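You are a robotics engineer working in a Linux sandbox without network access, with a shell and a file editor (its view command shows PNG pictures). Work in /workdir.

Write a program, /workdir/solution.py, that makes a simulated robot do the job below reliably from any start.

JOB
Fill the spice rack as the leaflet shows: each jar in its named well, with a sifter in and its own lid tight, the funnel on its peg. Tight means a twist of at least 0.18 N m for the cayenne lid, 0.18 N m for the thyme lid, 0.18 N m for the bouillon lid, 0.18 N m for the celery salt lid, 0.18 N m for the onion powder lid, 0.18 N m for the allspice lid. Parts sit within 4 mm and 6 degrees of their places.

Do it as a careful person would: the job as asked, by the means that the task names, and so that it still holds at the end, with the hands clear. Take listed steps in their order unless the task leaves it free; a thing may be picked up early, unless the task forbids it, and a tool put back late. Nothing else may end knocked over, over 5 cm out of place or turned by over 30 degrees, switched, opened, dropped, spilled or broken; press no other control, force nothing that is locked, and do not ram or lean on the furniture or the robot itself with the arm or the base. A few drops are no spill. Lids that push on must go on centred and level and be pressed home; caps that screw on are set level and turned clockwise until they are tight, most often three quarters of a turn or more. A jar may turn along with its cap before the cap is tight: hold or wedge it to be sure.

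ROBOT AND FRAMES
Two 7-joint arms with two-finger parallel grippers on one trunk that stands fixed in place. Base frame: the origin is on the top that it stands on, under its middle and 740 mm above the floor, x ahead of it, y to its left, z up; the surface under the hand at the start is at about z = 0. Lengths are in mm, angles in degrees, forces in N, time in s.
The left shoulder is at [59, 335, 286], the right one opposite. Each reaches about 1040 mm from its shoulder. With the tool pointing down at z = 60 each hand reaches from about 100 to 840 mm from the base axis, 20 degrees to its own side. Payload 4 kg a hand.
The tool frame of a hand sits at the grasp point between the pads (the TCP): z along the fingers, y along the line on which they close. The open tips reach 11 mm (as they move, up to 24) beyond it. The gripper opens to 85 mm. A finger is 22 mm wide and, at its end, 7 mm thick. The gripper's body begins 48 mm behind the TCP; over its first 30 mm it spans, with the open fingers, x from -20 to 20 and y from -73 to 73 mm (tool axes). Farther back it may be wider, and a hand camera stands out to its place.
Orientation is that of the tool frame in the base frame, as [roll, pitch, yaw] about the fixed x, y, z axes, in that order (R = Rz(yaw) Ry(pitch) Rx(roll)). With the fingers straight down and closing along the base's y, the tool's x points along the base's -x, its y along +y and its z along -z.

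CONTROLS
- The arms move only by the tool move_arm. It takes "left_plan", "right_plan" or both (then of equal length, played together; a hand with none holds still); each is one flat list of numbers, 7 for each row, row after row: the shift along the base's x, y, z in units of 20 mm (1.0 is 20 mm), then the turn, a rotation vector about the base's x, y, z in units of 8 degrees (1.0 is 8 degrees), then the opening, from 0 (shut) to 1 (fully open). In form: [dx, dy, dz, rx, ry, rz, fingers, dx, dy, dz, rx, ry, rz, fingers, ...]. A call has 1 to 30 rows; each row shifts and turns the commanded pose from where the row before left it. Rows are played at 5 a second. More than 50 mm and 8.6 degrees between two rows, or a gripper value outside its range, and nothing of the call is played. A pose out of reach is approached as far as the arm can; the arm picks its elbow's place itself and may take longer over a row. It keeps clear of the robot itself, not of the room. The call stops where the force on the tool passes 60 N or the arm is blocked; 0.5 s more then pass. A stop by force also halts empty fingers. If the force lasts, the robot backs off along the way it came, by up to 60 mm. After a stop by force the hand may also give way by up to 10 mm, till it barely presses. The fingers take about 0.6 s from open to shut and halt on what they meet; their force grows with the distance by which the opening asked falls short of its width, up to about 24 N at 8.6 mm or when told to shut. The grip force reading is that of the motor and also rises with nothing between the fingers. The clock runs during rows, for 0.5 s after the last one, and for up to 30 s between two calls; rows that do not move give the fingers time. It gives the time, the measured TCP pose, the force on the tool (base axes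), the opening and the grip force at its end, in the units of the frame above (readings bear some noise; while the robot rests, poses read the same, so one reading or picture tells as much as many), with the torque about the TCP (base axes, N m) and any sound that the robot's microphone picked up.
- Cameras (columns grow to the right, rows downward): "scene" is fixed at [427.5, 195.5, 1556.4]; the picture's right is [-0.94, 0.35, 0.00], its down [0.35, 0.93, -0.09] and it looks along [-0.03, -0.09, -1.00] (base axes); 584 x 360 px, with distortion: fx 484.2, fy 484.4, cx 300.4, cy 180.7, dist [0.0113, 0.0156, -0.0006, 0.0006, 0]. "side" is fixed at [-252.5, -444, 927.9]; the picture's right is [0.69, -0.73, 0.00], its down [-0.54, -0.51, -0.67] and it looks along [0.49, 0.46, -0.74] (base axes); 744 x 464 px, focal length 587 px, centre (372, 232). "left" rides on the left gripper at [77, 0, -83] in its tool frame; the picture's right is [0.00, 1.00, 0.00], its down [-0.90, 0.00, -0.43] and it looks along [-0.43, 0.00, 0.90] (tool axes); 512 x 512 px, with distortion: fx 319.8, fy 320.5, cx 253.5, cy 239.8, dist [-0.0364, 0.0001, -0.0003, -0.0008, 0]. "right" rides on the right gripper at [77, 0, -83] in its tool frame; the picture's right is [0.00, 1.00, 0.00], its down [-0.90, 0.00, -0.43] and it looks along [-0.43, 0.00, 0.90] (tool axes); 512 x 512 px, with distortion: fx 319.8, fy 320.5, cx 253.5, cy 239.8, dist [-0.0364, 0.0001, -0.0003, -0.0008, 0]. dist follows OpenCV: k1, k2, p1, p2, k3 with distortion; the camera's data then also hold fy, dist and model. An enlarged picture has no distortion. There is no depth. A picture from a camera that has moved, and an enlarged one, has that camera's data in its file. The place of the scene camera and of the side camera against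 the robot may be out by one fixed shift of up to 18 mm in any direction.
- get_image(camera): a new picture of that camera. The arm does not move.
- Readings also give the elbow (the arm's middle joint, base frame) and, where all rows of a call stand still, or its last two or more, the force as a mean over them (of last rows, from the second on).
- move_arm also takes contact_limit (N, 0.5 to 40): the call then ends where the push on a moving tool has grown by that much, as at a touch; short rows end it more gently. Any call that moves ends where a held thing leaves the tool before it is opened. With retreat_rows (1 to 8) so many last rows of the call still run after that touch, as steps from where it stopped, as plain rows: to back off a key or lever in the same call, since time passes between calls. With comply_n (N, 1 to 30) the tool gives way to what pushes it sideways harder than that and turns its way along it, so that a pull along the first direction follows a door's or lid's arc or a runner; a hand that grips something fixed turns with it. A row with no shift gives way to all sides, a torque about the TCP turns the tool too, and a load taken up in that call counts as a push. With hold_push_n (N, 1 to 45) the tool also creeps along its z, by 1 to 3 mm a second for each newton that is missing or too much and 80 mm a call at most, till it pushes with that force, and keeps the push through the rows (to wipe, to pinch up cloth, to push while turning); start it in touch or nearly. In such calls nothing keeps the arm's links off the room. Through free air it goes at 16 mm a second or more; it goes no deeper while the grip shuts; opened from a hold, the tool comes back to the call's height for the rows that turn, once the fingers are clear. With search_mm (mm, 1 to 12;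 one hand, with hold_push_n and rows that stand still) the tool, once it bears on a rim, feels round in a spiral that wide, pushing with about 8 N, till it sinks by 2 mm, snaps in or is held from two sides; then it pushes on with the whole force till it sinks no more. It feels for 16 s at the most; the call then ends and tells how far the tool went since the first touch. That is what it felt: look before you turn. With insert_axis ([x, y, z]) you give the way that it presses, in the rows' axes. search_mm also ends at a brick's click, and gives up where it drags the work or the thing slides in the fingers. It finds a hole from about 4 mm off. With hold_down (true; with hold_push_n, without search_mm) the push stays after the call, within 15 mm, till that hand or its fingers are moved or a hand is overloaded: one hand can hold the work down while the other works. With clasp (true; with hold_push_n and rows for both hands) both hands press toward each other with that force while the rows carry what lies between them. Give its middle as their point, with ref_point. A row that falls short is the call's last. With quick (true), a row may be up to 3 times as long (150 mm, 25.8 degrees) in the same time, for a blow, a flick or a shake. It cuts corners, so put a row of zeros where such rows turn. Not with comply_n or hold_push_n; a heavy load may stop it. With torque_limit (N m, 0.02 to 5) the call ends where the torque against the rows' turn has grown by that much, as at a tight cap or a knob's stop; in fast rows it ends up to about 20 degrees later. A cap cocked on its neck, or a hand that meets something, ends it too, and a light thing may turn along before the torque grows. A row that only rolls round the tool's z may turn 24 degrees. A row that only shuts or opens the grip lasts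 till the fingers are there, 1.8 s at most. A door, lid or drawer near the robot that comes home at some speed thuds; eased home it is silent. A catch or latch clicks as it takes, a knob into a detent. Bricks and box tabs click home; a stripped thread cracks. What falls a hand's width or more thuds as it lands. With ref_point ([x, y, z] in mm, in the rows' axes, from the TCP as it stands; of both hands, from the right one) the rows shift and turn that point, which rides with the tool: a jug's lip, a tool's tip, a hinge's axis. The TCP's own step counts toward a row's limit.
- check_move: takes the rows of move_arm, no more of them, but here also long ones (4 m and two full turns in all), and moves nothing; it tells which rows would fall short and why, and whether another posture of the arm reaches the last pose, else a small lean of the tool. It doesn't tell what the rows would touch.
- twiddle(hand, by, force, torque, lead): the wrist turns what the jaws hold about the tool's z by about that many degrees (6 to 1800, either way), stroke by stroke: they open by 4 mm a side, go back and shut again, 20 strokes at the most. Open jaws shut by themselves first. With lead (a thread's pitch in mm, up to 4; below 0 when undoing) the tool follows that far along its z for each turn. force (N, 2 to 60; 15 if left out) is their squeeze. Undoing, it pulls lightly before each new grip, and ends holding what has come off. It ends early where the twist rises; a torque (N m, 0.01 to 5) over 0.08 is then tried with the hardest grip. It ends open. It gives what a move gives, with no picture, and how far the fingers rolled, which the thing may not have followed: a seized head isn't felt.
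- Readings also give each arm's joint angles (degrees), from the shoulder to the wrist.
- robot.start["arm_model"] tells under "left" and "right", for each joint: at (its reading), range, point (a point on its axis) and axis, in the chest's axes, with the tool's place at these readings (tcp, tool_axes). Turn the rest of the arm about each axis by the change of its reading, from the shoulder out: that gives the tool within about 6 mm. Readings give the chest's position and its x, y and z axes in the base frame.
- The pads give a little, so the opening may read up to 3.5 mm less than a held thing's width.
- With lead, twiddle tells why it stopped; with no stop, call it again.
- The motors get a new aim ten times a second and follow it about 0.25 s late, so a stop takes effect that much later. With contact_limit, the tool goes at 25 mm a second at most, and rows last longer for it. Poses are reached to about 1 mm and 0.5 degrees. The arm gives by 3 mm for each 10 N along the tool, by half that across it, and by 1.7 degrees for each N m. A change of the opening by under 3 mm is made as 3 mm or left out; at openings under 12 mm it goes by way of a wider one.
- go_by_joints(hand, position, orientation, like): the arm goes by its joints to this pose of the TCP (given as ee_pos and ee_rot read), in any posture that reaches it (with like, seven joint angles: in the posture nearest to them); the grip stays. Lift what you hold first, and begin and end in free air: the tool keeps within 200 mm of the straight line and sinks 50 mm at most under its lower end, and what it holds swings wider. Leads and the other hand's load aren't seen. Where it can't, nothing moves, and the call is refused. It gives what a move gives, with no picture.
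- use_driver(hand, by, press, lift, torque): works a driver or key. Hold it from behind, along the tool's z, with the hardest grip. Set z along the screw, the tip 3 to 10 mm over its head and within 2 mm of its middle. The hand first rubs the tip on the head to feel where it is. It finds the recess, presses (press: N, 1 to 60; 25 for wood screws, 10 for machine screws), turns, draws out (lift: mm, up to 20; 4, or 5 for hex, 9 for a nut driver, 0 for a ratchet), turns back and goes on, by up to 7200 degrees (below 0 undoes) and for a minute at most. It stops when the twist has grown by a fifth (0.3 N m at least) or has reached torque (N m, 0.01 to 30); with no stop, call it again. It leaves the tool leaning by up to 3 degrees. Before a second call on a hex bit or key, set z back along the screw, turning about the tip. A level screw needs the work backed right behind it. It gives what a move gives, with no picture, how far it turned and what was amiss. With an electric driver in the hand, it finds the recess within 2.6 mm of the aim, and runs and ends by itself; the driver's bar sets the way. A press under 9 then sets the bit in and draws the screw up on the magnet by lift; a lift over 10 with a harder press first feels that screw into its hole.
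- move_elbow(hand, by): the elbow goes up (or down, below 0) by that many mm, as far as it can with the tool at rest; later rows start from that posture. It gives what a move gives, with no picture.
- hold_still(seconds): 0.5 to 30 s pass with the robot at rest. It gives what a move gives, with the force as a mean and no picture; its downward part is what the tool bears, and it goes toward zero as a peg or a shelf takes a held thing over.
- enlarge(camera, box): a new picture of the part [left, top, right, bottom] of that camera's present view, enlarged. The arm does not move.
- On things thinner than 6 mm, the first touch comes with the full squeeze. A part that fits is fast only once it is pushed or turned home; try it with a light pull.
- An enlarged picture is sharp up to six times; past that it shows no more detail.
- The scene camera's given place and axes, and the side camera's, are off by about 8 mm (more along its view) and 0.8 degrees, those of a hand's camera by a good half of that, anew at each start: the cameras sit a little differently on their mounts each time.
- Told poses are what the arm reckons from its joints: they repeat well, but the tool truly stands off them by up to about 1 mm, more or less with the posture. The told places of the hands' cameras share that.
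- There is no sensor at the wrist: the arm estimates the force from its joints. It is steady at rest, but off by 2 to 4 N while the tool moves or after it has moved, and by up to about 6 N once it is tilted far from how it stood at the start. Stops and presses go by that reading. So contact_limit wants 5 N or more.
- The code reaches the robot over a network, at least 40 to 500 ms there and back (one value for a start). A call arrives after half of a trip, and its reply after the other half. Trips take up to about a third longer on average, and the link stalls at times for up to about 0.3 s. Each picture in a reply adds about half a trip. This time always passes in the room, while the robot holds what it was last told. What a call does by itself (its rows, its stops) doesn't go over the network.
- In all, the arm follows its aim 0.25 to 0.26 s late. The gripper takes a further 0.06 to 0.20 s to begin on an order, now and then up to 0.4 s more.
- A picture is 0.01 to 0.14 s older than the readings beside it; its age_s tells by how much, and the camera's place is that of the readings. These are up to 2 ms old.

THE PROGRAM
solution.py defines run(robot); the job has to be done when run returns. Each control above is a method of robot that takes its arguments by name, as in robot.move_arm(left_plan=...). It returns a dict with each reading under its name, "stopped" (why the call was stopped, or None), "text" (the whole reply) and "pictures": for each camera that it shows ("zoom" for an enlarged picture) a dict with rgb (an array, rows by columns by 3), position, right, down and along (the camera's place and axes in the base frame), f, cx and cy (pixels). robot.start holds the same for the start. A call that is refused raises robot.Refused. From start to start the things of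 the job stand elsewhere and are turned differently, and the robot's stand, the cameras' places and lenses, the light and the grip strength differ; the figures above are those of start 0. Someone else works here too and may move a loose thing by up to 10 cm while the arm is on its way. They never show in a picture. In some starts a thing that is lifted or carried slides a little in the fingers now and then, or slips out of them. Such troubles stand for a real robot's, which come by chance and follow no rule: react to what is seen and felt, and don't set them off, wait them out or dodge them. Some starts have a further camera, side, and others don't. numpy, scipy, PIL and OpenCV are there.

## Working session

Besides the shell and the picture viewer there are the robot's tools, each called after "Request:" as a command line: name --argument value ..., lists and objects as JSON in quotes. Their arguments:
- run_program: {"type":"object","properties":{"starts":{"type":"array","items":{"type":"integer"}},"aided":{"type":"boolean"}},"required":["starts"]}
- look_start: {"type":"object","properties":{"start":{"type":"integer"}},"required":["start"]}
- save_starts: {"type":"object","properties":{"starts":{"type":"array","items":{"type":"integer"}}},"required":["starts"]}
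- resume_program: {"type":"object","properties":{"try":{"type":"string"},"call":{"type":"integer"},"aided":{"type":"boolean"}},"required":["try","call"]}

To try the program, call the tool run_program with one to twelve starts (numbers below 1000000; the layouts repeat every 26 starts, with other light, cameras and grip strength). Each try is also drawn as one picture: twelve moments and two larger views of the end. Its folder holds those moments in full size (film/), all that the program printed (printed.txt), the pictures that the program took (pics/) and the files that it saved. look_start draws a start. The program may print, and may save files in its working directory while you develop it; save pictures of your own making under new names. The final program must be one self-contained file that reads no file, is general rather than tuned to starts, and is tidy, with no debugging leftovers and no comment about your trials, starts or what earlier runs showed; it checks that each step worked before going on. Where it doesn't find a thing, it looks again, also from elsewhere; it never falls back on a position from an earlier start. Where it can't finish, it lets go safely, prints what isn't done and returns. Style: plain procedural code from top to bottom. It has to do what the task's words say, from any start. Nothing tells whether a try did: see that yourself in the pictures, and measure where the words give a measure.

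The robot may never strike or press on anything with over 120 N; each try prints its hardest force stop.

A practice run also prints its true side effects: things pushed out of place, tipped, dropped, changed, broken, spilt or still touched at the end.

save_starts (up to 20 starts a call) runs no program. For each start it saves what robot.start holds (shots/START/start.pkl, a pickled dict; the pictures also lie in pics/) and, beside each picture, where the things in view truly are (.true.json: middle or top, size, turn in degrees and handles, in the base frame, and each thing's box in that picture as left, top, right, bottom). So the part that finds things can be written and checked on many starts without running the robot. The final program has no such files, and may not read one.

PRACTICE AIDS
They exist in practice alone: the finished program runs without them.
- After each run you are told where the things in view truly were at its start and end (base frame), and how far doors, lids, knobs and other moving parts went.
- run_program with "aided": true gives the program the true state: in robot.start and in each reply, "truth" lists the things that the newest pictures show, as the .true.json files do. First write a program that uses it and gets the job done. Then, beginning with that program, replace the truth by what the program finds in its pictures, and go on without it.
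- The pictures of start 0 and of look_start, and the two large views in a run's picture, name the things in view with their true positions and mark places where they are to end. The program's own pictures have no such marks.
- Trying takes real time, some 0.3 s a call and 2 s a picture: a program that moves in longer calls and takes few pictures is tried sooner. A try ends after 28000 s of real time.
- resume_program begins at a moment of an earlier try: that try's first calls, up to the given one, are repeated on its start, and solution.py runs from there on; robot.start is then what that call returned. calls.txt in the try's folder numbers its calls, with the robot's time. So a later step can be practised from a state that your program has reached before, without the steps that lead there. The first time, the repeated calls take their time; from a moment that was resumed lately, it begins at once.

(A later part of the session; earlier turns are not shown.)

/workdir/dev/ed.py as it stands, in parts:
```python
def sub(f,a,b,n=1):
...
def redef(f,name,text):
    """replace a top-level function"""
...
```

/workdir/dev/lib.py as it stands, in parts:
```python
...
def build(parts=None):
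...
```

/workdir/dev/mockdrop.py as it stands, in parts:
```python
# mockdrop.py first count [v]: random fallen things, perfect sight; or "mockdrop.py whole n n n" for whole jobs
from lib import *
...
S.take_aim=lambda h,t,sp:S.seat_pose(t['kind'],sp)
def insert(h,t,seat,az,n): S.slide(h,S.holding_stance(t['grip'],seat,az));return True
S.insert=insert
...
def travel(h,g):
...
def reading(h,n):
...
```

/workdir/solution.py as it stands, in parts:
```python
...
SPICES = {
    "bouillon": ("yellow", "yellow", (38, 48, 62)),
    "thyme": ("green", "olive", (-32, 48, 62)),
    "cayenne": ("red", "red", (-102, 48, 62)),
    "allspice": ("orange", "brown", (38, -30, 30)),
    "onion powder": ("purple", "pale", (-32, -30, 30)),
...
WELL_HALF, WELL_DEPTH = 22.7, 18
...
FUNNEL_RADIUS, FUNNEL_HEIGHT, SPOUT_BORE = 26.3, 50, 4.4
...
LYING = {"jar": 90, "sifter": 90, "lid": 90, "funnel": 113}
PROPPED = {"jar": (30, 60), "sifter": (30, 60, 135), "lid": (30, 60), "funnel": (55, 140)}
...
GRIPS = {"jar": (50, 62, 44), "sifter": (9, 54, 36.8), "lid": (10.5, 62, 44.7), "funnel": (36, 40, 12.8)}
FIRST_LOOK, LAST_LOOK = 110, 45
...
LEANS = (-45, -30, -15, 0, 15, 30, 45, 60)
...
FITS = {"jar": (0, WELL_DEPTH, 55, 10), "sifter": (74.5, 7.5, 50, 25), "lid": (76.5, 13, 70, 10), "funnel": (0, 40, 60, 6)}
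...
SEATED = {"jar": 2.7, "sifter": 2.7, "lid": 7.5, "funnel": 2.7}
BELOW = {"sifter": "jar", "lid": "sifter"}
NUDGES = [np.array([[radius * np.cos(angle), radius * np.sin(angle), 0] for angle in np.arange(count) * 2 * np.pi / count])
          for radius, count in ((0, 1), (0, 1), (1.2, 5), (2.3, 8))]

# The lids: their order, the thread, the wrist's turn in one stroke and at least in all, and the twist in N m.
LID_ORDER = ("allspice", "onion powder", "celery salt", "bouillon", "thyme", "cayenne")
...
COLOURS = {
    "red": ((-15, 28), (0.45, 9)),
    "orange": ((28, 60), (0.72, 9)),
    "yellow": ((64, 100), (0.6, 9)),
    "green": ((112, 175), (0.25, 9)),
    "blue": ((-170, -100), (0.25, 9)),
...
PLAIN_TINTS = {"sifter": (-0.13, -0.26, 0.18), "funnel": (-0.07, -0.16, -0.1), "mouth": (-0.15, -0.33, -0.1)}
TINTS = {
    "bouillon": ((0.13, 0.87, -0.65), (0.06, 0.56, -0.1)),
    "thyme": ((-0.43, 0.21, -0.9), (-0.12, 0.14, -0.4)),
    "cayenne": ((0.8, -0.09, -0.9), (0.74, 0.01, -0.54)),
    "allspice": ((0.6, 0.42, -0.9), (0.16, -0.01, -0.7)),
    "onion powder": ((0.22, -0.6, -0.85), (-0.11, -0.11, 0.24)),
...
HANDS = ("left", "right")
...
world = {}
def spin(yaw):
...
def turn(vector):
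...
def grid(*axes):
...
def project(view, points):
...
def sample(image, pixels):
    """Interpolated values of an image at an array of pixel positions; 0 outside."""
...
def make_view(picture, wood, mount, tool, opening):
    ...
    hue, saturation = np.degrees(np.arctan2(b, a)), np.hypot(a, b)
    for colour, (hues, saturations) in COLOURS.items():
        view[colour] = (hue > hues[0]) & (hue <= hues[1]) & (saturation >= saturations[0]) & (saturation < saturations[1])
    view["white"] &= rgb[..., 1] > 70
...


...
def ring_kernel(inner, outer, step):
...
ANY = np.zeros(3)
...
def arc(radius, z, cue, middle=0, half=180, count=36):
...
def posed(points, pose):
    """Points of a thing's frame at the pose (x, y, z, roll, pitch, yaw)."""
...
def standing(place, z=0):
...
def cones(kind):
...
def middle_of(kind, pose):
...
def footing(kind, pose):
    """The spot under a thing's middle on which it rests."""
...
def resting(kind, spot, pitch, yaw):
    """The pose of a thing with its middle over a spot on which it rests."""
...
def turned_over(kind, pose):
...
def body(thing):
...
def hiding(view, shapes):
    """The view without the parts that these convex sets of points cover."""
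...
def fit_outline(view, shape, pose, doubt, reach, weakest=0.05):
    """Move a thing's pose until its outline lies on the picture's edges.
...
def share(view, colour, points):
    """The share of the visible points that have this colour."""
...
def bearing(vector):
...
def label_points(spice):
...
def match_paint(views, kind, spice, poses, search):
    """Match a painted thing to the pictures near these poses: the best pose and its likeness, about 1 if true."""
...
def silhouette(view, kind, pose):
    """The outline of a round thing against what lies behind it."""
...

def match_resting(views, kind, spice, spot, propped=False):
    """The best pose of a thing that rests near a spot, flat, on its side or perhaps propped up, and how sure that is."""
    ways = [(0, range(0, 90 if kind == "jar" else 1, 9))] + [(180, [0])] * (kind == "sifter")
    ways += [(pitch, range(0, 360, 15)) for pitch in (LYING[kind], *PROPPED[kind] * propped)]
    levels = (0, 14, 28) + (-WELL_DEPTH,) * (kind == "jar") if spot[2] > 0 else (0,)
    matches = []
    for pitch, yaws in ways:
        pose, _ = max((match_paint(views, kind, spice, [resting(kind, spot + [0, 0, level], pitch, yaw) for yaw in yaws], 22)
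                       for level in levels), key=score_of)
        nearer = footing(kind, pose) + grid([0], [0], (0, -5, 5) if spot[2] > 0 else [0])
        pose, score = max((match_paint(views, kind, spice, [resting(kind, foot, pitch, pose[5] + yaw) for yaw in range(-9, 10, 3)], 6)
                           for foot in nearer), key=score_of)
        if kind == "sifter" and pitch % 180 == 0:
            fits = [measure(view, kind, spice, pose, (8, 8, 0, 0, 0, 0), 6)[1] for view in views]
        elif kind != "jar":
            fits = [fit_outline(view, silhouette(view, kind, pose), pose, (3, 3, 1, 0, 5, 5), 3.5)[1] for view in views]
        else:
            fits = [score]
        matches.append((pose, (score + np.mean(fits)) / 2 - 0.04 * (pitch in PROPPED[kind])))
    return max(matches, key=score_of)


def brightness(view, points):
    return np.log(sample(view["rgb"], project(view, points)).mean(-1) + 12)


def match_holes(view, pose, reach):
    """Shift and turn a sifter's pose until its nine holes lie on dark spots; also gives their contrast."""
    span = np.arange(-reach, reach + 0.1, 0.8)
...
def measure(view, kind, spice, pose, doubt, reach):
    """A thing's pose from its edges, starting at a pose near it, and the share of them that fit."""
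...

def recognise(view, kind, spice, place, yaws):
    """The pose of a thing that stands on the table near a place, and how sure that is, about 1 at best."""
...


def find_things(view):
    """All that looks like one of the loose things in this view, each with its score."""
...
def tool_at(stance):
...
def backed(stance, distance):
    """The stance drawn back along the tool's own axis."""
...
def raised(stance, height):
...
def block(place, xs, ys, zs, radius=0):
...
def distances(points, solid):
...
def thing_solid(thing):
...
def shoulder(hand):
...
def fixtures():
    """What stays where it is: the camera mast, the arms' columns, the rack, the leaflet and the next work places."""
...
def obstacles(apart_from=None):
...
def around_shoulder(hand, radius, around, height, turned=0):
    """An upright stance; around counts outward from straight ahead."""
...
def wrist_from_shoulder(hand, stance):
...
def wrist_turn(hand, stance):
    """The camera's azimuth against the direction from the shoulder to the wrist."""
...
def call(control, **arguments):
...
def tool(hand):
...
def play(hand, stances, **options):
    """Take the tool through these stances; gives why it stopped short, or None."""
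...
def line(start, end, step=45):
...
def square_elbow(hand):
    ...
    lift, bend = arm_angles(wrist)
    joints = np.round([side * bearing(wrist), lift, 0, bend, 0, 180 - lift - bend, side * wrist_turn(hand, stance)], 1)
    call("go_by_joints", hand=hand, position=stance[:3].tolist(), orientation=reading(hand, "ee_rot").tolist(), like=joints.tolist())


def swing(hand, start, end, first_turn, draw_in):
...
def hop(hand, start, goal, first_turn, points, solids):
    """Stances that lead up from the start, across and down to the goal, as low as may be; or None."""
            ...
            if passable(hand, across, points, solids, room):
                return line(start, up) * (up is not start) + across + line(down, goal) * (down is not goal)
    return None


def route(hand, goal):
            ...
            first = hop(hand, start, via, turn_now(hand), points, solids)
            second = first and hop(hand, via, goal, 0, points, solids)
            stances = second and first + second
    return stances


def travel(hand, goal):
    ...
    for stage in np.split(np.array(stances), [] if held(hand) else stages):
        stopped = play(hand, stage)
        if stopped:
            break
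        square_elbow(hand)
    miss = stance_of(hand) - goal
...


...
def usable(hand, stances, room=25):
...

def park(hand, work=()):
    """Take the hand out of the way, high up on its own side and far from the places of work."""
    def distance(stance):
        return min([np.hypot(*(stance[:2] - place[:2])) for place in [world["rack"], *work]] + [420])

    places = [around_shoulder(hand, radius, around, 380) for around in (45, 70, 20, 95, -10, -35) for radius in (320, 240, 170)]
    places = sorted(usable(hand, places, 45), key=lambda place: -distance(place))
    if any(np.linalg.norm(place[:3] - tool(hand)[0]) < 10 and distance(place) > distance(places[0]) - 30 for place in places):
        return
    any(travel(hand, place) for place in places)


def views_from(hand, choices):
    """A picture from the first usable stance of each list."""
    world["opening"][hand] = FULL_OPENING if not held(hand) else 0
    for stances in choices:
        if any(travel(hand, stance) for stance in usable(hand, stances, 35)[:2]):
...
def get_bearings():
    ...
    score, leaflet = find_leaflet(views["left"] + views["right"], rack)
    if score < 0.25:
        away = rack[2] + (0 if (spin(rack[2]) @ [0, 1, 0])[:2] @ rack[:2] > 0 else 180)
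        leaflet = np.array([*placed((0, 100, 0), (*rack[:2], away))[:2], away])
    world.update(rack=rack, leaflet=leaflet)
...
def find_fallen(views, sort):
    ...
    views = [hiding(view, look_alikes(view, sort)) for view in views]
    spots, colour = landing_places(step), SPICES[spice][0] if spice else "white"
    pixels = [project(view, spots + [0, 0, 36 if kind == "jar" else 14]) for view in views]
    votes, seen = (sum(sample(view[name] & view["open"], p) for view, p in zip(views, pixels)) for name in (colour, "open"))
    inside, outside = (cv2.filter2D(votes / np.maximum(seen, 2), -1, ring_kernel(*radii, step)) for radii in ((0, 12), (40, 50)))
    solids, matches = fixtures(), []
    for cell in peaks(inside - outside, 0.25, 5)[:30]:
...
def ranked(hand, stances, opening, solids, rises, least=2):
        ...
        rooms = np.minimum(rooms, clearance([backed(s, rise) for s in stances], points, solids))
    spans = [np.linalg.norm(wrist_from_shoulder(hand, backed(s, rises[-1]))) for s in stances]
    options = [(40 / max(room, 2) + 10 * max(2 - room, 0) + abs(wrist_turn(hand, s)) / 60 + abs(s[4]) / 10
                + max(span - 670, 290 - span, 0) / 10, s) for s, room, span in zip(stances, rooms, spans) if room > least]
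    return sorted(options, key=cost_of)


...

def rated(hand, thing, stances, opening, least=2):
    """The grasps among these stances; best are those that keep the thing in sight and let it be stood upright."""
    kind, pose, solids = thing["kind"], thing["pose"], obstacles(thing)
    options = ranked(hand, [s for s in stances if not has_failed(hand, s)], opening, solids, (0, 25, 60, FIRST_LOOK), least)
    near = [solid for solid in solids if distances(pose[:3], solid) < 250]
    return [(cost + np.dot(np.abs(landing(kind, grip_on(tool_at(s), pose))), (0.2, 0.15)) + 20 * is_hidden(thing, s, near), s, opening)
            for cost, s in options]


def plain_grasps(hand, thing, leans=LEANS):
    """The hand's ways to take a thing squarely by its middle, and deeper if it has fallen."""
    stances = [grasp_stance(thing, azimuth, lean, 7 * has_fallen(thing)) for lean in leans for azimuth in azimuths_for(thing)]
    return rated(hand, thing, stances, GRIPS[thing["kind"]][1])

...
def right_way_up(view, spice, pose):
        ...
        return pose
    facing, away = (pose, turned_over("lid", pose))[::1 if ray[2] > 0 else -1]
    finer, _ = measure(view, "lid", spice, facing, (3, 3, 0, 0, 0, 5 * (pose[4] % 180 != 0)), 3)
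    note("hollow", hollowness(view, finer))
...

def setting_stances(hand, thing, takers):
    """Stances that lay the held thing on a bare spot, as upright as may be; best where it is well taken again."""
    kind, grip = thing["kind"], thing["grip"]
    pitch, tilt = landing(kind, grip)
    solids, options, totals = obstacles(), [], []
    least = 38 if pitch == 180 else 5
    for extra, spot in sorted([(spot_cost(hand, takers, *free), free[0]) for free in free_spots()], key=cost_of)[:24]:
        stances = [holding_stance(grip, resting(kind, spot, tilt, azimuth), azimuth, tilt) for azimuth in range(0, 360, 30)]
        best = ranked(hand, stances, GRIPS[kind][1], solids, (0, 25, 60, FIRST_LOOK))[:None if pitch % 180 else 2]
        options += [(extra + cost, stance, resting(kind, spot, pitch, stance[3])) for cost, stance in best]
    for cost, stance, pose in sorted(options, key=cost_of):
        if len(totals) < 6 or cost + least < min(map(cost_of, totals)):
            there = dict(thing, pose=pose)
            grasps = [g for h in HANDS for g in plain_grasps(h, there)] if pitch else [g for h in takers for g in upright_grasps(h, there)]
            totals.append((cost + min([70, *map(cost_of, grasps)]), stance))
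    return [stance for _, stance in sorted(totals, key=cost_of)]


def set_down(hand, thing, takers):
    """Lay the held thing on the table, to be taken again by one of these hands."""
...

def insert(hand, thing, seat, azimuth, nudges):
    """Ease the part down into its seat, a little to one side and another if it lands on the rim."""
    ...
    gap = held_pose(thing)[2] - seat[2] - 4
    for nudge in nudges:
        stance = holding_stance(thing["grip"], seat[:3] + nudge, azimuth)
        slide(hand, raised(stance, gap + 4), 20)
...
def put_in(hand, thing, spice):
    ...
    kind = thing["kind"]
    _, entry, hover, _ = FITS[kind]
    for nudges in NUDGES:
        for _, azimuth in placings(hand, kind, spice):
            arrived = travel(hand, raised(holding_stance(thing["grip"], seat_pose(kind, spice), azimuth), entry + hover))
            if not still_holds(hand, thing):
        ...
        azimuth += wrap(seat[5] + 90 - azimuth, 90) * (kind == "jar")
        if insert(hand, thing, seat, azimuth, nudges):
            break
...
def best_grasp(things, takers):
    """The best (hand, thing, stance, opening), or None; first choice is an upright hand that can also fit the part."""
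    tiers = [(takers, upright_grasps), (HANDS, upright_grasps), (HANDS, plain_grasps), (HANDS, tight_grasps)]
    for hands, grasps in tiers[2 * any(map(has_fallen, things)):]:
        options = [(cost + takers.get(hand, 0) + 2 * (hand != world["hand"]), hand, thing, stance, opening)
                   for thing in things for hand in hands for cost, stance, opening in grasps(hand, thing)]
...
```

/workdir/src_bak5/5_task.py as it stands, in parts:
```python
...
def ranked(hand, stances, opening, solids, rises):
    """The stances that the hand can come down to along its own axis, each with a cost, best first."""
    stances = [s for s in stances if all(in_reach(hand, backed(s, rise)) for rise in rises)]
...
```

View /workdir/v/a.png

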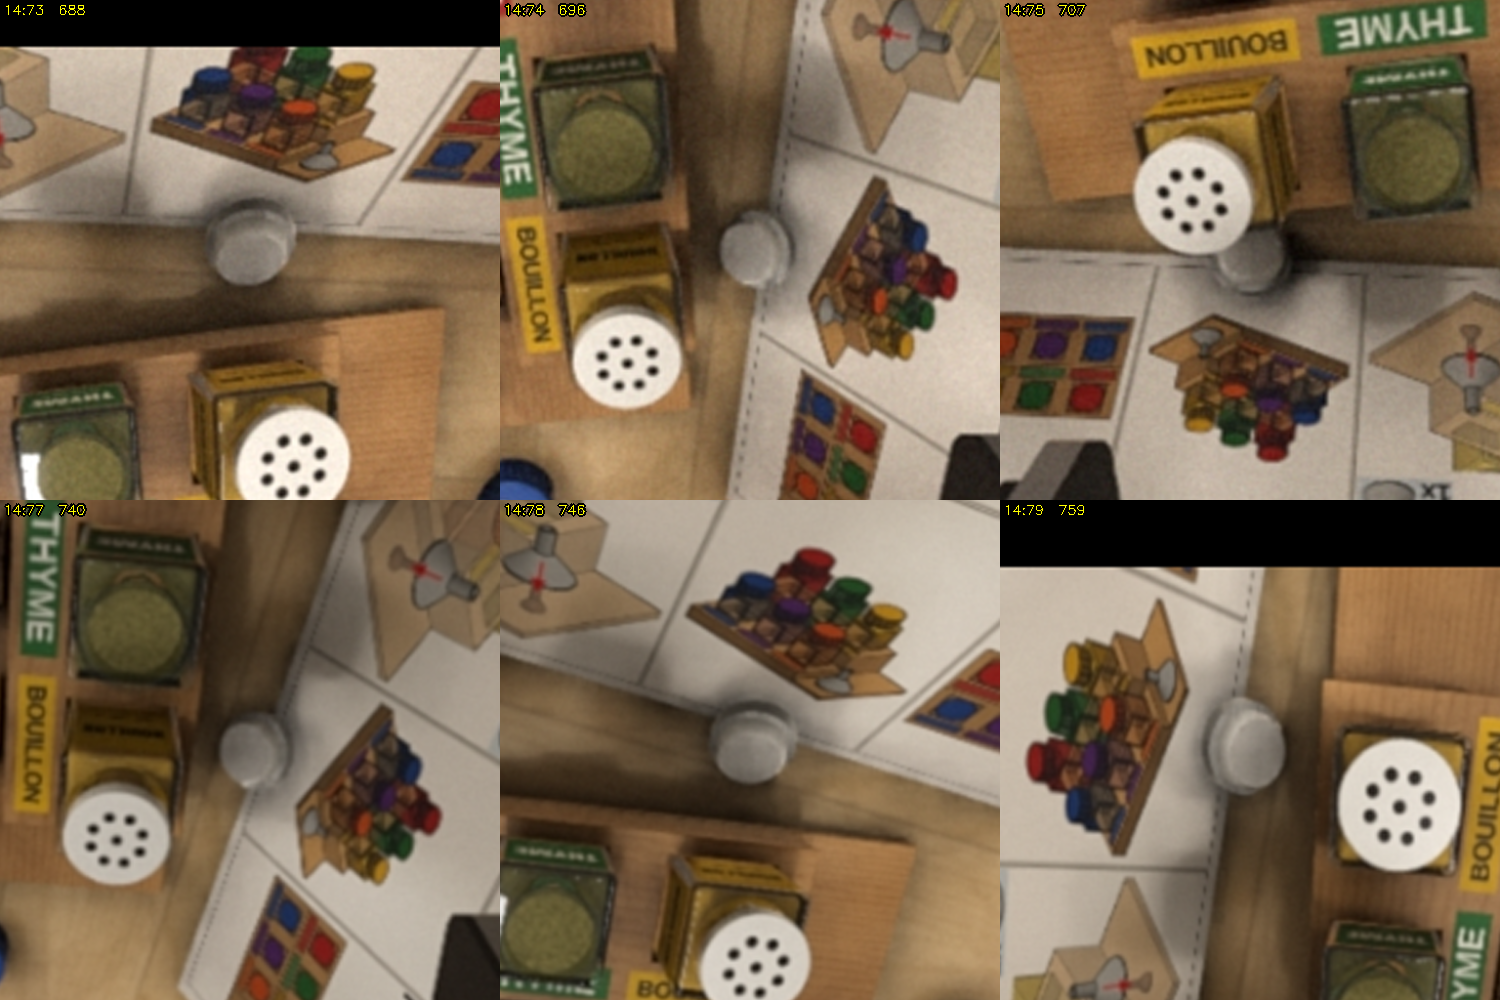

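```bash
cd /workdir; cat dev/build.py; python3 dev/build.py; python3 - <<'EOF'
import ast,re,collections
s=open('solution.py').read(); t=ast.parse(s)
names=collections.Counter(n.id for n in ast.walk(t) if isinstance(n,ast.Name) and isinstance(n.ctx,ast.Load))
for n in t.body:
    if isinstance(n,ast.FunctionDef):
        if not names[n.name]: print('unused def',n.name)
        loads={x.id for x in ast.walk(n) if isinstance(x,ast.Name) and isinstance(x.ctx,ast.Load)}
        st={x.id for x in ast.walk(n) if isinstance(x,ast.Name) and isinstance(x.ctx,ast.Store)}|{a.arg for a in n.args.args}
        if st-loads-{'_'}: print(n.name,'unused',st-loads-{'_'})
    elif isinstance(n,ast.Assign):
        for x in ast.walk(n):
            if isinstance(x,ast.Name) and isinstance(x.ctx,ast.Store) and not names[x.id]: print('unused const',x.id)
L=[len(l) for l in s.splitlines() if 'note(' not in l or 'take_note' in l]
print([(k,sum(x>k for x in L)) for k in (100,110,120,125,130,135)])
print([n.name for n in t.body if isinstance(n,ast.FunctionDef) and not ast.get_docstring(n)])
EOF
grep -n "note(" solution.py | grep -v take_note | wc -l; which black pyflakes flake8 autopep8 yapf
```

```text
import sys; sys.path.insert(0,'/workdir/dev')
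from lib import build
if len(sys.argv)>1:
    parts=[int(c) for c in sys.argv[2]] if len(sys.argv)>2 else None
    s=build(parts)+'\n\n'+open(sys.argv[1]).read()
else: s=build()
compile(s,'solution.py','exec'); open('/workdir/solution.py','w').write(s); print(len(s.splitlines()),'lines')
1970 lines
unused def run
[(100, 206), (110, 98), (120, 39), (125, 18), (130, 11), (135, 3)]
['spin', 'turn', 'wrap', 'grid', 'project', 'in_sight', 'ring_kernel', 'richer', 'outline', 'segment', 'rectangle', 'arc', 'moved', 'standing', 'cones', 'middle_of', 'lowest', 'turned_over', 'body', 'edge_misses', 'bearing', 'label_middle', 'rack_outline', 'label_points', 'peg_outline', 'lid_outline', 'sifter_outline', 'hole_middles', 'holes_outline', 'funnel_outline', 'score_of', 'brightness', 'heading', 'tool_at', 'raised', 'block', 'rod', 'distances', 'thing_solid', 'rack_solids', 'wall', 'shoulder', 'arm_solids', 'obstacles', 'box_points', 'wrist_from_shoulder', 'in_reach', 'other_hand', 'call', 'reading', 'tool', 'stance_of', 'rows_through', 'line', 'set_fingers', 'passable', 'held', 'snapshot', 'is_like', 'without', 'is_loose', 'one_is_missing', 'evidence', 'add_thing', 'grip_on', 'held_pose', 'holds', 'cost_of', 'has_failed', 'upright_grasps', 'leave', 'let_go', 'spot_cost', 'rack_pose', 'find_rack_again', 'press', 'loose_ones', 'run']
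14which: no black in (/usr/local/sbin:/usr/local/bin:/usr/sbin:/usr/bin:/sbin:/bin)
which: no pyflakes in (/usr/local/sbin:/usr/local/bin:/usr/sbin:/usr/bin:/sbin:/bin)
which: no flake8 in (/usr/local/sbin:/usr/local/bin:/usr/sbin:/usr/bin:/sbin:/bin)
which: no autopep8 in (/usr/local/sbin:/usr/local/bin:/usr/sbin:/usr/bin:/sbin:/bin)
which: no yapf in (/usr/local/sbin:/usr/local/bin:/usr/sbin:/usr/bin:/sbin:/bin)
```

```bash
cd /workdir; for f in src/*.py; do awk -v f=${f:4:1} 'length>120 && !/^ *note\(/ {print f":"FNR": "$0}' $f; done
```

```text
1:62: FITS = {"jar": (0, WELL_DEPTH, 55, 10), "sifter": (74.5, 7.5, 50, 25), "lid": (76.5, 13, 70, 10), "funnel": (0, 40, 60, 6)}
1:64: # How far over its seat a part counts as in. A lid that is past the sifter's edge may have caught the thread, and would lift the jar.
1:67: NUDGES = [np.array([[radius * np.cos(angle), radius * np.sin(angle), 0] for angle in np.arange(count) * 2 * np.pi / count])
2:63:         view[colour] = (hue > hues[0]) & (hue <= hues[1]) & (saturation >= saturations[0]) & (saturation < saturations[1])
2:316:                 shares = [sample(view[SPICES[s][0]], project(view, origins[:, None] + label_points(s) @ spins.transpose(0, 2, 1))).mean(1)
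2:408:         mouth = [(arc(FUNNEL_RADIUS - 1.5, 0, ANY, count=20)[:, 0], PLAIN_TINTS["mouth"])] * bool(kind == "funnel" and camera[2] < 0)
2:431:         return camera[:2] + (points - camera)[:, :2] * (camera[2] - level) / (camera[2] - np.minimum(points[:, 2:], level + 8))
2:441:     tints = np.dstack([log[..., 0] - log[..., 1] - 0.17, log[..., 1] - log[..., 2] - 0.33, light]) * weight * seen[..., None]
2:483:     """The best pose of a thing that rests near a spot, flat, on its side or perhaps propped up, and how sure that is."""
2:489:         pose, _ = max((match_paint(views, kind, spice, [resting(kind, spot + [0, 0, level], pitch, yaw) for yaw in yaws], 22)
2:492:         pose, score = max((match_paint(views, kind, spice, [resting(kind, foot, pitch, pose[5] + yaw) for yaw in range(-9, 10, 3)], 6)
2:574:         likeness = share(view, SPICES[spice][0] if spice else "white", posed(arc(0.82 * radius, height, ANY)[:, 0], pose))
3:50:     return middle_of(thing["kind"], pose), spin(pose[5]) @ turn([0, pose[4], 0]), np.array([half, half, height / 2]), radius
3:93:         solids += [block((*world["rack"][:2], world["leaflet"][2]), xs, (-2000, 2000), (0, 285)) for xs in ((-2000, -610), (610, 2000))]
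3:262:     call("go_by_joints", hand=hand, position=stance[:3].tolist(), orientation=reading(hand, "ee_rot").tolist(), like=joints.tolist())
3:276:     wrists = shoulder(hand) + np.stack([radius * np.cos(np.radians(around)), radius * np.sin(np.radians(around)), height], 1)
4:33:     places = [around_shoulder(hand, radius, around, 380) for around in (45, 70, 20, 95, -10, -35) for radius in (320, 240, 170)]
4:35:     if any(np.linalg.norm(place[:3] - tool(hand)[0]) < 10 and distance(place) > distance(places[0]) - 30 for place in places):
4:180:     solids = fixtures() + [thing_solid(thing) for thing in world["things"] if thing["seat"] or (is_loose(thing) and has_fallen(thing))]
4:181:     sightings = [dict(s, score=s["score"] - doubt_of(s)) for view in views for s in find_things(view) if not explained(s, solids)]
4:225:     return hiding(view, [points for solid, points in shapes if 0 < distances(nearer, solid) < distances(point, solid) - 0.1])
4:229:     """All that is known and could be taken for a thing of this sort: loose things, its like, and labels of its colour."""
4:245:     votes, seen = (sum(sample(view[name] & view["open"], p) for view, p in zip(views, pixels)) for name in (colour, "open"))
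4:246:     inside, outside = (cv2.filter2D(votes / np.maximum(seen, 2), -1, ring_kernel(*radii, step)) for radii in ((0, 12), (40, 50)))
4:282:     """Look for a missing thing that may have fallen, until it is seen for sure or the hand has looked from everywhere."""
5:58:     """The stances that the hand can come down to along its own axis with the least room, each with a cost, best first."""
5:70:                 + max(span - 670, 290 - span, 0) / 10, s) for s, room, span in zip(stances, rooms, spans) if room > least]
5:99:     options = ranked(hand, [s for s in stances if not has_failed(hand, s)], opening, solids, (0, 25, 60, FIRST_LOOK), least)
5:101:     return [(cost + np.dot(np.abs(landing(kind, grip_on(tool_at(s), pose))), (0.2, 0.15)) + 20 * is_hidden(thing, s, near), s, opening)
5:107:     stances = [grasp_stance(thing, azimuth, lean, 7 * has_fallen(thing)) for lean in leans for azimuth in azimuths_for(thing)]
5:116:     """The hand's ways to take a thing in a tight spot: with the fingers barely open, askew, off its middle or by its top."""
5:278:         stances = [holding_stance(grip, resting(kind, spot, tilt, azimuth), azimuth, tilt) for azimuth in range(0, 360, 30)]
5:284:             grasps = [g for h in HANDS for g in plain_grasps(h, there)] if pitch else [g for h in takers for g in upright_grasps(h, there)]
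5:322:     return [(cost, stance[3]) for cost, stance in ranked(hand, stances, GRIPS[kind][2] + 10, fixtures(), (0, sum(FITS[kind][1:3])))]
5:338:     return fit_outline(hiding(view, map(body, filled)), shape, standing(place), (doubt, doubt, 1, 0, 0, doubt / 3), doubt)
5:446:             arrived = travel(hand, raised(holding_stance(thing["grip"], seat_pose(kind, spice), azimuth), entry + hover))
5:500:     gaps = [(distances(body(other), thing_solid(thing)).min(), other) for other in without(world["things"], thing) if is_loose(other)]
5:509:     """Find a part, take it and fit it, by way of the table if it has to be righted or handed over; tells whether that worked."""
5:543:     shut_in = [thing for thing in loose if not any(plain_grasps(hand, thing, [lean]) for lean in LEANS for hand in HANDS)]
```

```bash
cd /workdir; cp -r src src_bak8; cd dev; cat > tidy1.py <<'EOF'
from ed import *
# model
sub('M','''FITS = {"jar": (0, WELL_DEPTH, 55, 10), "sifter": (74.5, 7.5, 50, 25), "lid": (76.5, 13, 70, 10), "funnel": (0, 40, 60, 6)}''',
'''FITS = {"jar": (0, WELL_DEPTH, 55, 10), "sifter": (74.5, 7.5, 50, 25),
        "lid": (76.5, 13, 70, 10), "funnel": (0, 40, 60, 6)}''')
sub('M','''# How far over its seat a part counts as in. A lid that is past the sifter's edge may have caught the thread, and would lift the jar.
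''','''# How far over its seat a part counts as in. A lid that is past the sifter's edge may have caught
# the thread, and would lift the jar if it were drawn back.
''')
sub('M','''BELOW = {"sifter": "jar", "lid": "sifter"}
NUDGES = [np.array([[radius * np.cos(angle), radius * np.sin(angle), 0] for angle in np.arange(count) * 2 * np.pi / count])
          for radius, count in ((0, 1), (0, 1), (1.2, 5), (2.3, 8))]
''','''BELOW = {"sifter": "jar", "lid": "sifter"}

# Each attempt at fitting a part tries a ring of points round the aim: its radius and their number.
ATTEMPTS = ((0, 1), (0, 1), (1.2, 5), (2.3, 8))
''')
sub('T','''def insert(hand, thing, seat, azimuth, nudges):''','''def insert(hand, thing, seat, azimuth, radius, count):''')
sub('T','''    for nudge in nudges:
        stance = holding_stance''','''    for angle in np.arange(count) * 360 / count:
        nudge = spin(angle) @ [radius, 0, 0]
        stance = holding_stance''')
sub('T','for nudges in NUDGES:','for radius, count in ATTEMPTS:')
sub('T','if insert(hand, thing, seat, azimuth, nudges):','if insert(hand, thing, seat, azimuth, radius, count):')
sub('mockdrop.py','def insert(h,t,seat,az,n)','def insert(h,t,seat,az,*n)')
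# vision
sub('V','''    for colour, (hues, saturations) in COLOURS.items():
        view[colour] = (hue > hues[0]) & (hue <= hues[1]) & (saturation >= saturations[0]) & (saturation < saturations[1])''',
'''    for colour, ((first, last), (palest, richest)) in COLOURS.items():
        view[colour] = (hue > first) & (hue <= last) & (saturation >= palest) & (saturation < richest)''')
sub('V','''                shares = [sample(view[SPICES[s][0]], project(view, origins[:, None] + label_points(s) @ spins.transpose(0, 2, 1))).mean(1)
                          for s in SPICES]
''','''                labels = {s: origins[:, None] + label_points(s) @ spins.transpose(0, 2, 1) for s in SPICES}
                shares = [sample(view[SPICES[s][0]], project(view, labels[s])).mean(1) for s in SPICES]
''')
sub('V','''        mouth = [(arc(FUNNEL_RADIUS - 1.5, 0, ANY, count=20)[:, 0], PLAIN_TINTS["mouth"])] * bool(kind == "funnel" and camera[2] < 0)
        return [(points, TINTS[spice][0] if spice else PLAIN_TINTS[kind]) for points in cones(kind)] + mouth
''','''        parts = [(points, TINTS[spice][0] if spice else PLAIN_TINTS[kind]) for points in cones(kind)]
        if kind == "funnel" and camera[2] < 0:
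            parts.append((arc(FUNNEL_RADIUS - 1.5, 0, ANY, count=20)[:, 0], PLAIN_TINTS["mouth"]))
        return parts
''')
sub('V','''        return camera[:2] + (points - camera)[:, :2] * (camera[2] - level) / (camera[2] - np.minimum(points[:, 2:], level + 8))
''','''        depths = camera[2] - np.minimum(points[:, 2:], level + 8)
        return camera[:2] + (points - camera)[:, :2] * (camera[2] - level) / depths
''')
sub('V','''    tints = np.dstack([log[..., 0] - log[..., 1] - 0.17, log[..., 1] - log[..., 2] - 0.33, light]) * weight * seen[..., None]
''','''    red, green, blue = np.moveaxis(log, 2, 0)
    tints = np.dstack([red - green - 0.17, green - blue - 0.33, light]) * weight * seen[..., None]
''')
redef('V','match_resting','''
def match_resting(views, kind, spice, spot, propped=False):
    """The best pose of a thing that rests near a spot, flat, on its side or propped up, and how sure that is."""
    def best_match(feet, pitch, yaws, search):
        poses = [[resting(kind, foot, pitch, yaw) for yaw in yaws] for foot in feet]
        return max((match_paint(views, kind, spice, turns, search) for turns in poses), key=score_of)

    ways = [(0, range(0, 90, 9) if kind == "jar" else [0])]
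    if kind == "sifter":
        ways.append((180, [0]))
    ways += [(pitch, range(0, 360, 15)) for pitch in (LYING[kind], *(PROPPED[kind] if propped else ()))]
    levels, finer_levels = [0], [0]
    if spot[2] > 0:
        levels, finer_levels = [0, 14, 28, -WELL_DEPTH] if kind == "jar" else [0, 14, 28], [0, -5, 5]
    matches = []
    for pitch, yaws in ways:
        pose, _ = best_match(spot + grid([0], [0], levels), pitch, yaws, 22)
        feet = footing(kind, pose) + grid([0], [0], finer_levels)
        pose, score = best_match(feet, pitch, pose[5] + np.arange(-9, 10, 3), 6)
        if kind == "sifter" and pitch % 180 == 0:
            fits = [measure(view, kind, spice, pose, (8, 8, 0, 0, 0, 0), 6)[1] for view in views]
        elif kind != "jar":
            fits = [fit_outline(view, silhouette(view, kind, pose), pose, (3, 3, 1, 0, 5, 5), 3.5)[1] for view in views]
        else:
            fits = [score]
        matches.append((pose, (score + np.mean(fits)) / 2 - 0.04 * (pitch in PROPPED[kind])))
    return max(matches, key=score_of)
''')
sub('V','''        likeness = share(view, SPICES[spice][0] if spice else "white", posed(arc(0.82 * radius, height, ANY)[:, 0], pose))
''','''        likeness = share(view, colour_of(spice), posed(arc(0.82 * radius, height, ANY)[:, 0], pose))
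''')
sub('V','''def recognise(view''','''def colour_of(spice):
    """The colour by which a thing is told: its spice's label, or white."""
    return SPICES[spice][0] if spice else "white"


def recognise(view''')
# motion
sub('O','''    return middle_of(thing["kind"], pose), spin(pose[5]) @ turn([0, pose[4], 0]), np.array([half, half, height / 2]), radius
''','''    axes = spin(pose[5]) @ turn([0, pose[4], 0])
    return middle_of(thing["kind"], pose), axes, np.array([half, half, height / 2]), radius
''')
sub('O','''        solids += [block((*world["rack"][:2], world["leaflet"][2]), xs, (-2000, 2000), (0, 285)) for xs in ((-2000, -610), (610, 2000))]
''','''        work_place = (*world["rack"][:2], world["leaflet"][2])
        solids += [block(work_place, xs, (-2000, 2000), (0, 285)) for xs in ((-2000, -610), (610, 2000))]
''')
sub('O','''    joints = np.round([side * bearing(wrist), lift, 0, bend, 0, 180 - lift - bend, side * wrist_turn(hand, stance)], 1)
    call("go_by_joints", hand=hand, position=stance[:3].tolist(), orientation=reading(hand, "ee_rot").tolist(), like=joints.tolist())
''','''    joints = np.round([side * bearing(wrist), lift, 0, bend, 0, 180 - lift - bend, side * wrist_turn(hand, stance)], 1)
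    call("go_by_joints", hand=hand, position=stance[:3].tolist(), orientation=reading(hand, "ee_rot").tolist(),
         like=joints.tolist())
''')
sub('O','''    wrists = shoulder(hand) + np.stack([radius * np.cos(np.radians(around)), radius * np.sin(np.radians(around)), height], 1)
''','''    wrists = [shoulder(hand) + spin(a) @ [r, 0, z] for r, a, z in zip(radius, around, height)]
''')
sub('O','''                return line(start, up) * (up is not start) + across + line(down, goal) * (down is not goal)
''','''                return ([] if up is start else line(start, up)) + across + ([] if down is goal else line(down, goal))
''')
sub('O','''            second = first and hop(hand, via, goal, 0, points, solids)
            stances = second and first + second
''','''            second = hop(hand, via, goal, 0, points, solids) if first else None
            stances = first + second if second else None
''')
sub('O','''        stopped = play(hand, stage)
        if stopped:
            break
''','''        if play(hand, stage):
            break
''')
# look
redef('L','park','''
def park(hand, work=()):
    """Take the hand out of the way, high up on its own side and far from the places of work."""
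    def distance(stance):
        return min([np.hypot(*(stance[:2] - place[:2])) for place in [world["rack"], *work]] + [420])

    places = [around_shoulder(hand, radius, around, 380)
              for around in (45, 70, 20, 95, -10, -35) for radius in (320, 240, 170)]
    places = sorted(usable(hand, places, 45), key=distance, reverse=True)
    good = [place for place in places if distance(place) > distance(places[0]) - 30]
    if any(np.linalg.norm(place[:3] - tool(hand)[0]) < 10 for place in good):
        return
    for place in places:
        if travel(hand, place):
            return
''')
sub('L','''    solids = fixtures() + [thing_solid(thing) for thing in world["things"] if thing["seat"] or (is_loose(thing) and has_fallen(thing))]
    sightings = [dict(s, score=s["score"] - doubt_of(s)) for view in views for s in find_things(view) if not explained(s, solids)]
''','''    solids = fixtures() + [thing_solid(t) for t in world["things"] if t["seat"] or (is_loose(t) and has_fallen(t))]
    sightings = [dict(s, score=s["score"] - doubt_of(s))
                 for view in views for s in find_things(view) if not explained(s, solids)]
''')
sub('L','''    return hiding(view, [points for solid, points in shapes if 0 < distances(nearer, solid) < distances(point, solid) - 0.1])
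''','''    between = [points for solid, points in shapes if 0 < distances(nearer, solid) < distances(point, solid) - 0.1]
    return hiding(view, between)
''')
sub('L','All that is known and could be taken for a thing of this sort: loose things, its like, and labels of its colour.','All that could be mistaken for a thing of this sort: loose things, its like, and labels of its colour.')
sub('L','''    spots, colour = landing_places(step), SPICES[spice][0] if spice else "white"
    pixels = [project(view, spots + [0, 0, 36 if kind == "jar" else 14]) for view in views]
    votes, seen = (sum(sample(view[name] & view["open"], p) for view, p in zip(views, pixels)) for name in (colour, "open"))
    inside, outside = (cv2.filter2D(votes / np.maximum(seen, 2), -1, ring_kernel(*radii, step)) for radii in ((0, 12), (40, 50)))
''','''    spots = landing_places(step)
    pixels = [project(view, spots + [0, 0, 36 if kind == "jar" else 14]) for view in views]
    votes = sum(sample(view[colour_of(spice)] & view["open"], p) for view, p in zip(views, pixels))
    votes /= np.maximum(sum(sample(view["open"], p) for view, p in zip(views, pixels)), 2)
    inside, outside = (cv2.filter2D(votes, -1, ring_kernel(*radii, step)) for radii in ((0, 12), (40, 50)))
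''')
sub('L','Look for a missing thing that may have fallen, until it is seen for sure or the hand has looked from everywhere.','Look for a missing thing that may have fallen, until it is seen for sure or both hands have looked all round.')
sub('L','''    if score < 0.25:
        away =''','''    if score < 0.25:
        # With no leaflet in sight, keep clear of the rack's far side all the same.
        away =''')
# task
sub('T','The stances that the hand can come down to along its own axis with the least room, each with a cost, best first.','The stances that the hand can come down to along its own axis, each with a cost, best first.')
sub('T','''    spans = [np.linalg.norm(wrist_from_shoulder(hand, backed(s, rises[-1]))) for s in stances]
    options = [(40 / max(room, 2) + 10 * max(2 - room, 0) + abs(wrist_turn(hand, s)) / 60 + abs(s[4]) / 10
                + max(span - 670, 290 - span, 0) / 10, s) for s, room, span in zip(stances, rooms, spans) if room > least]
    return sorted(options, key=cost_of)
''','''    options = []
    for stance, room in zip(stances, rooms):
        span = np.linalg.norm(wrist_from_shoulder(hand, backed(stance, rises[-1])))
        strain = abs(wrist_turn(hand, stance)) / 60 + abs(stance[4]) / 10 + max(span - 670, 290 - span, 0) / 10
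        if room > least:
            options.append((40 / max(room, 2) + 10 * max(2 - room, 0) + strain, stance))
    return sorted(options, key=cost_of)
''')
redef('T','rated','''
def rated(hand, thing, stances, opening, least=2):
    """The grasps among these stances; best are those that keep the thing in sight and let it be stood upright."""
    kind, pose, solids = thing["kind"], thing["pose"], obstacles(thing)
    near = [solid for solid in solids if distances(pose[:3], solid) < 250]
    untried = [stance for stance in stances if not has_failed(hand, stance)]
    grasps = []
    for cost, stance in ranked(hand, untried, opening, solids, (0, 25, 60, FIRST_LOOK), least):
        pitch, tilt = landing(kind, grip_on(tool_at(stance), pose))
        cost += 0.2 * abs(pitch) + 0.15 * abs(tilt) + 20 * is_hidden(thing, stance, near)
        grasps.append((cost, stance, opening))
    return grasps
''')
sub('T','''    stances = [grasp_stance(thing, azimuth, lean, 7 * has_fallen(thing)) for lean in leans for azimuth in azimuths_for(thing)]
''','''    deeper = 7 if has_fallen(thing) else 0
    stances = [grasp_stance(thing, azimuth, lean, deeper) for lean in leans for azimuth in azimuths_for(thing)]
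''')
sub('T',"The hand's ways to take a thing in a tight spot: with the fingers barely open, askew, off its middle or by its top.","The hand's ways to take a thing in a tight spot: barely open, askew, off its middle or by its top.")
sub('T','''    facing, away = (pose, turned_over("lid", pose))[::1 if ray[2] > 0 else -1]
''','''    facing, away = pose, turned_over("lid", pose)
    if ray[2] < 0:
        facing, away = away, facing
''')
redef('T','setting_stances','''
def setting_stances(hand, thing, takers):
    """Stances that lay the held thing on a bare spot, as upright as may be; best where it is well taken again."""
    kind, grip = thing["kind"], thing["grip"]
    pitch, tilt = landing(kind, grip)
    solids, options, totals = obstacles(), [], []
    spots = sorted([(spot_cost(hand, takers, spot, room), spot) for spot, room in free_spots()], key=cost_of)
    for extra, spot in spots[:24]:
        stances = [holding_stance(grip, resting(kind, spot, tilt, yaw), yaw, tilt) for yaw in range(0, 360, 30)]
        best = ranked(hand, stances, GRIPS[kind][1], solids, (0, 25, 60, FIRST_LOOK))[:None if pitch % 180 else 2]
        options += [(extra + cost, stance, resting(kind, spot, pitch, stance[3])) for cost, stance in best]
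    hands, leans = (HANDS, LEANS) if pitch else (takers, [0])
    cheapest_grasp = 38 if pitch == 180 else 5
    for cost, stance, pose in sorted(options, key=cost_of):
        if len(totals) < 6 or cost + cheapest_grasp < min(map(cost_of, totals)):
            grasps = [grasp for taker in hands for grasp in plain_grasps(taker, dict(thing, pose=pose), leans)]
            totals.append((cost + min([70, *map(cost_of, grasps)]), stance))
    return [stance for _, stance in sorted(totals, key=cost_of)]
''')
sub('T','''    return [(cost, stance[3]) for cost, stance in ranked(hand, stances, GRIPS[kind][2] + 10, fixtures(), (0, sum(FITS[kind][1:3])))]
''','''    _, entry, hover, _ = FITS[kind]
    options = ranked(hand, stances, GRIPS[kind][2] + 10, fixtures(), (0, entry + hover))
    return [(cost, stance[3]) for cost, stance in options]
''')
sub('T','''    return fit_outline(hiding(view, map(body, filled)), shape, standing(place), (doubt, doubt, 1, 0, 0, doubt / 3), doubt)
''','''    view = hiding(view, map(body, filled))
    return fit_outline(view, shape, standing(place), (doubt, doubt, 1, 0, 0, doubt / 3), doubt)
''')
sub('T','''            arrived = travel(hand, raised(holding_stance(thing["grip"], seat_pose(kind, spice), azimuth), entry + hover))
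''','''            stance = holding_stance(thing["grip"], seat_pose(kind, spice), azimuth)
            arrived = travel(hand, raised(stance, entry + hover))
''')
sub('T','''    gaps = [(distances(body(other), thing_solid(thing)).min(), other) for other in without(world["things"], thing) if is_loose(other)]
''','''    others = filter(is_loose, without(world["things"], thing))
    gaps = [(distances(body(other), thing_solid(thing)).min(), other) for other in others]
''')
sub('T','Find a part, take it and fit it, by way of the table if it has to be righted or handed over; tells whether that worked.','Find a part, take it and fit it, by way of the table to right it or hand it over; tells whether that worked.')
sub('T','''    shut_in = [thing for thing in loose if not any(plain_grasps(hand, thing, [lean]) for lean in LEANS for hand in HANDS)]
''','''    shut_in = [thing for thing in loose
               if not any(plain_grasps(hand, thing, [lean]) for lean in LEANS for hand in HANDS)]
''')
sub('T','''    tiers = [(takers, upright_grasps), (HANDS, upright_grasps), (HANDS, plain_grasps), (HANDS, tight_grasps)]
    for hands, grasps in tiers[2 * any(map(has_fallen, things)):]:
''','''    tiers = [] if any(map(has_fallen, things)) else [(takers, upright_grasps), (HANDS, upright_grasps)]
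    for hands, grasps in tiers + [(HANDS, plain_grasps), (HANDS, tight_grasps)]:
''')
EOF
python3 tidy1.py; cat > build.py <<'EOF'
import sys,re; sys.path.insert(0,'/workdir/dev')
from lib import build
if len(sys.argv)>1:
    parts=[int(c) for c in sys.argv[2]] if len(sys.argv)>2 else None
    s=build(parts)+'\n\n'+open(sys.argv[1]).read()
else: s=re.sub(r'^ *note\(.*\n','',build(),flags=re.M)
compile(s,'solution.py','exec'); open('/workdir/solution.py','w').write(s); print(len(s.splitlines()),'lines')
EOF
cd ..; python3 dev/build.py; awk 'length>120 {print FNR": "$0}' solution.py; grep -n "note(" solution.py; cat dev/t21.py dev/t22.py dev/t10.py | head -70
```

```text
2002 lines
1244:    take_note([mounted(view, world["mount"][hand]) for hand in HANDS for view in views[hand]])
1301:def take_note(views):
1403:            take_note([view])
1411:            take_note([view])
1613:            take_note([view])
# regression: locate and take_aim on recorded pictures against the logged results
from t7 import *
import re,collections,time
OUT=[]; S.note=lambda *a: OUT.append(a)
st=collections.defaultdict(list)
for run in sys.argv[1:]:
    R=RUNS[run]=load_run(S,run); L=open(f'/workdir/runs/{run}/log.txt').read().splitlines()
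    for n,l in enumerate(L):
        if ' pic ' not in l or n+1>=len(L): continue
        i=int(l.split()[2]); nxt=L[n+1]
        if i>=len(R['rec']) or not(' locate' in nxt or ' held ' in nxt): continue
        v,th,r=at(run,R['rec'][i]['t']); v=R['view'](i); OUT.clear()
        if ' held ' in nxt:
            m=re.search(r'seat (\w+) (.*?) \[(.*)\] (\S+)',L[n+2]); sp=None if m[2]=='None' else m[2]; old=np.array(m[3].split(),float); S.snapshot=lambda h:v
            take_aim(r['hand'],th,sp); h,s=OUT; d=s[3][:3]-old[:3]; st['seat '+th['kind']].append([*d,s[4]-float(m[4])]); st['held '+th['kind']].append([*h[2],h[3],h[4]])
            if abs(d).max()>.4 or s[4]<.5 or abs(h[2]).max()>2.5 or h[4]<.7: print(run,i,th['kind'],'seat diff',d,'fit %.2f was %s'%(s[4],m[4]),'held',h[2],'%.1f %.2f'%(h[3],h[4]),'| was',nxt[13:].replace('  ',' '))
        else:
            pos,ax=r['tool']; loose=[t for t in world['things'] if is_loose(t)]
            t=min(loose,key=lambda t:np.linalg.norm(np.cross(middle_of(t['kind'],t['pose'])-pos,ax[:,2]))); t0=time.time(); p=locate(v,t)
            olds=[q for q in L[n+1:n+3] if ' locate' in q][-1]; op=np.array(re.search(r'\[(.*?)\]',olds)[1].split(),float); sc=float(eval(olds.split()[-1]))
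            d=None if p is None else (middle_of(t['kind'],p)-middle_of(t['kind'],op))
            if p is not None and not has_fallen(t): st['locate '+t['kind']].append([*d[:2],OUT[0][-1],time.time()-t0])
            if p is None or abs(d).max()>1 or sc<.6 or has_fallen(t): print(run,i,t['kind'],'fallen' if has_fallen(t) else '','new',None if p is None else p[4],'diff',d,'scores',[np.round(o[-2:] if o[0]=='locate fallen' else o[-1],2).tolist() for o in OUT],'old',op[4],sc)
for k,a in sorted(st.items()): a=np.array(a); print(k,len(a),'mean',a.mean(0),'sd',a.std(0),'min',a.min(0))
from t7 import *
S.note=lambda *a:None
for run,i in (('026_start19',95),('026_start33',96)):
    R=RUNS[run]=load_run(S,run)
    v,th,r=at(run,R['rec'][i]['t']); v=R['view'](i); print(th['grip'])
    for dx in (-10,-5,0,5,10):
      out=[]
      for dz in (-10,-5,0,5,10):
        start=held_pose(th)+[*tool(r['hand'])[1]@[dx,0,dz],0,0,0]
        p,f=measure(v,'lid',th['spice'],start,(2,2,3,0,3,0),3)
        g=grip_on(tool(r['hand']),p); out.append('(%.1f %.1f %.1f):%.2f'%(g[0][0],g[0][2],g[1],f))
      print(*out)
from t7 import *
import time
S.note=lambda *a: print('     ',*[f'{x:.2f}' if isinstance(x,float) else x for x in a]) if 'v' in sys.argv else None
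def ff(run,ids,kind,spice,drop=None):
    ids=list(ids); V(run,ids[0]); R=RUNS[run]; r=R['rec'][ids[0]]
    world.update(things=[dict(t) for t in r['things'] if not(drop is not None and t['kind']==kind and t['spice']==spice and np.hypot(*(t['pose'][:2]-drop))<60)],rack=r['rack'],leaflet=R['leaflet'],misses=[])
    t=time.time(); m=sorted(find_fallen([V(run,i) for i in ids],{'kind':kind,'spice':spice}),key=lambda m:-m[1])
    print(run,ids[0],len(ids),kind,spice,'->',*[f'{middle_of(kind,p).round()} {p[4:]} {s:.2f} |' for p,s in m[:3]],f'{time.time()-t:.1f}s',flush=True)
if __name__=='__main__':
 if 'old' in sys.argv:
  a,b,c,d='023_start11','023_start16','023_start10','023_start27'
  ff(a,range(24,27),'sifter',None,(176,-125)); ff(b,range(24,27),'sifter',None,(187,-73))
  ff(a,range(43,46),'lid','cayenne',(321,-545)); ff(b,range(37,40),'lid','thyme',(456,-152)); ff(b,range(43,46),'lid','thyme',(216,-104))
  ff(a,range(76,79),'jar','cayenne',(486,-368)); ff(c,range(55,58),'jar','thyme');ff(c,range(55,60),'jar','thyme')
  ff(a,range(82,85),'funnel',None,(146,-22)); ff(b,range(69,72),'funnel',None,(312,-178)); ff(d,range(50,53),'funnel',None,(234,19))
  ff('020_start0',range(59,62),'sifter',None); ff('020_start0',range(90,93),'sifter',None); ff('020_start0',range(90,95),'sifter',None)
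  ff('022_start0',range(65,68),'lid','allspice'); ff('022_start28',range(63,66),'sifter',None);ff('022_start28',range(63,68),'sifter',None)
 else:
  import re
  for run in [a for a in sys.argv[1:] if 'start' in a]:
    L=open(f'/workdir/runs/{run}/log.txt').read().splitlines()
    for i,l in enumerate(L):
        if ' slipped ' in l:
            m=re.search(r'lose (\w+) (.*?) \[',L[i+1]); kind,sp=m[1],None if m[2]=='None' else m[2]; ids=[]
            for q in L[i+2:]:
                if ' take ' in q or 'FAILED' in q: break
                if ' pic ' in q: ids.append(int(q.split()[2]))
            if len(ids)>=3:
                ff(run,ids[:3],kind,sp)
                if len(ids)>=5: ff(run,ids[:5],kind,sp)
            else: print(run,ids,kind,'found standing')
```

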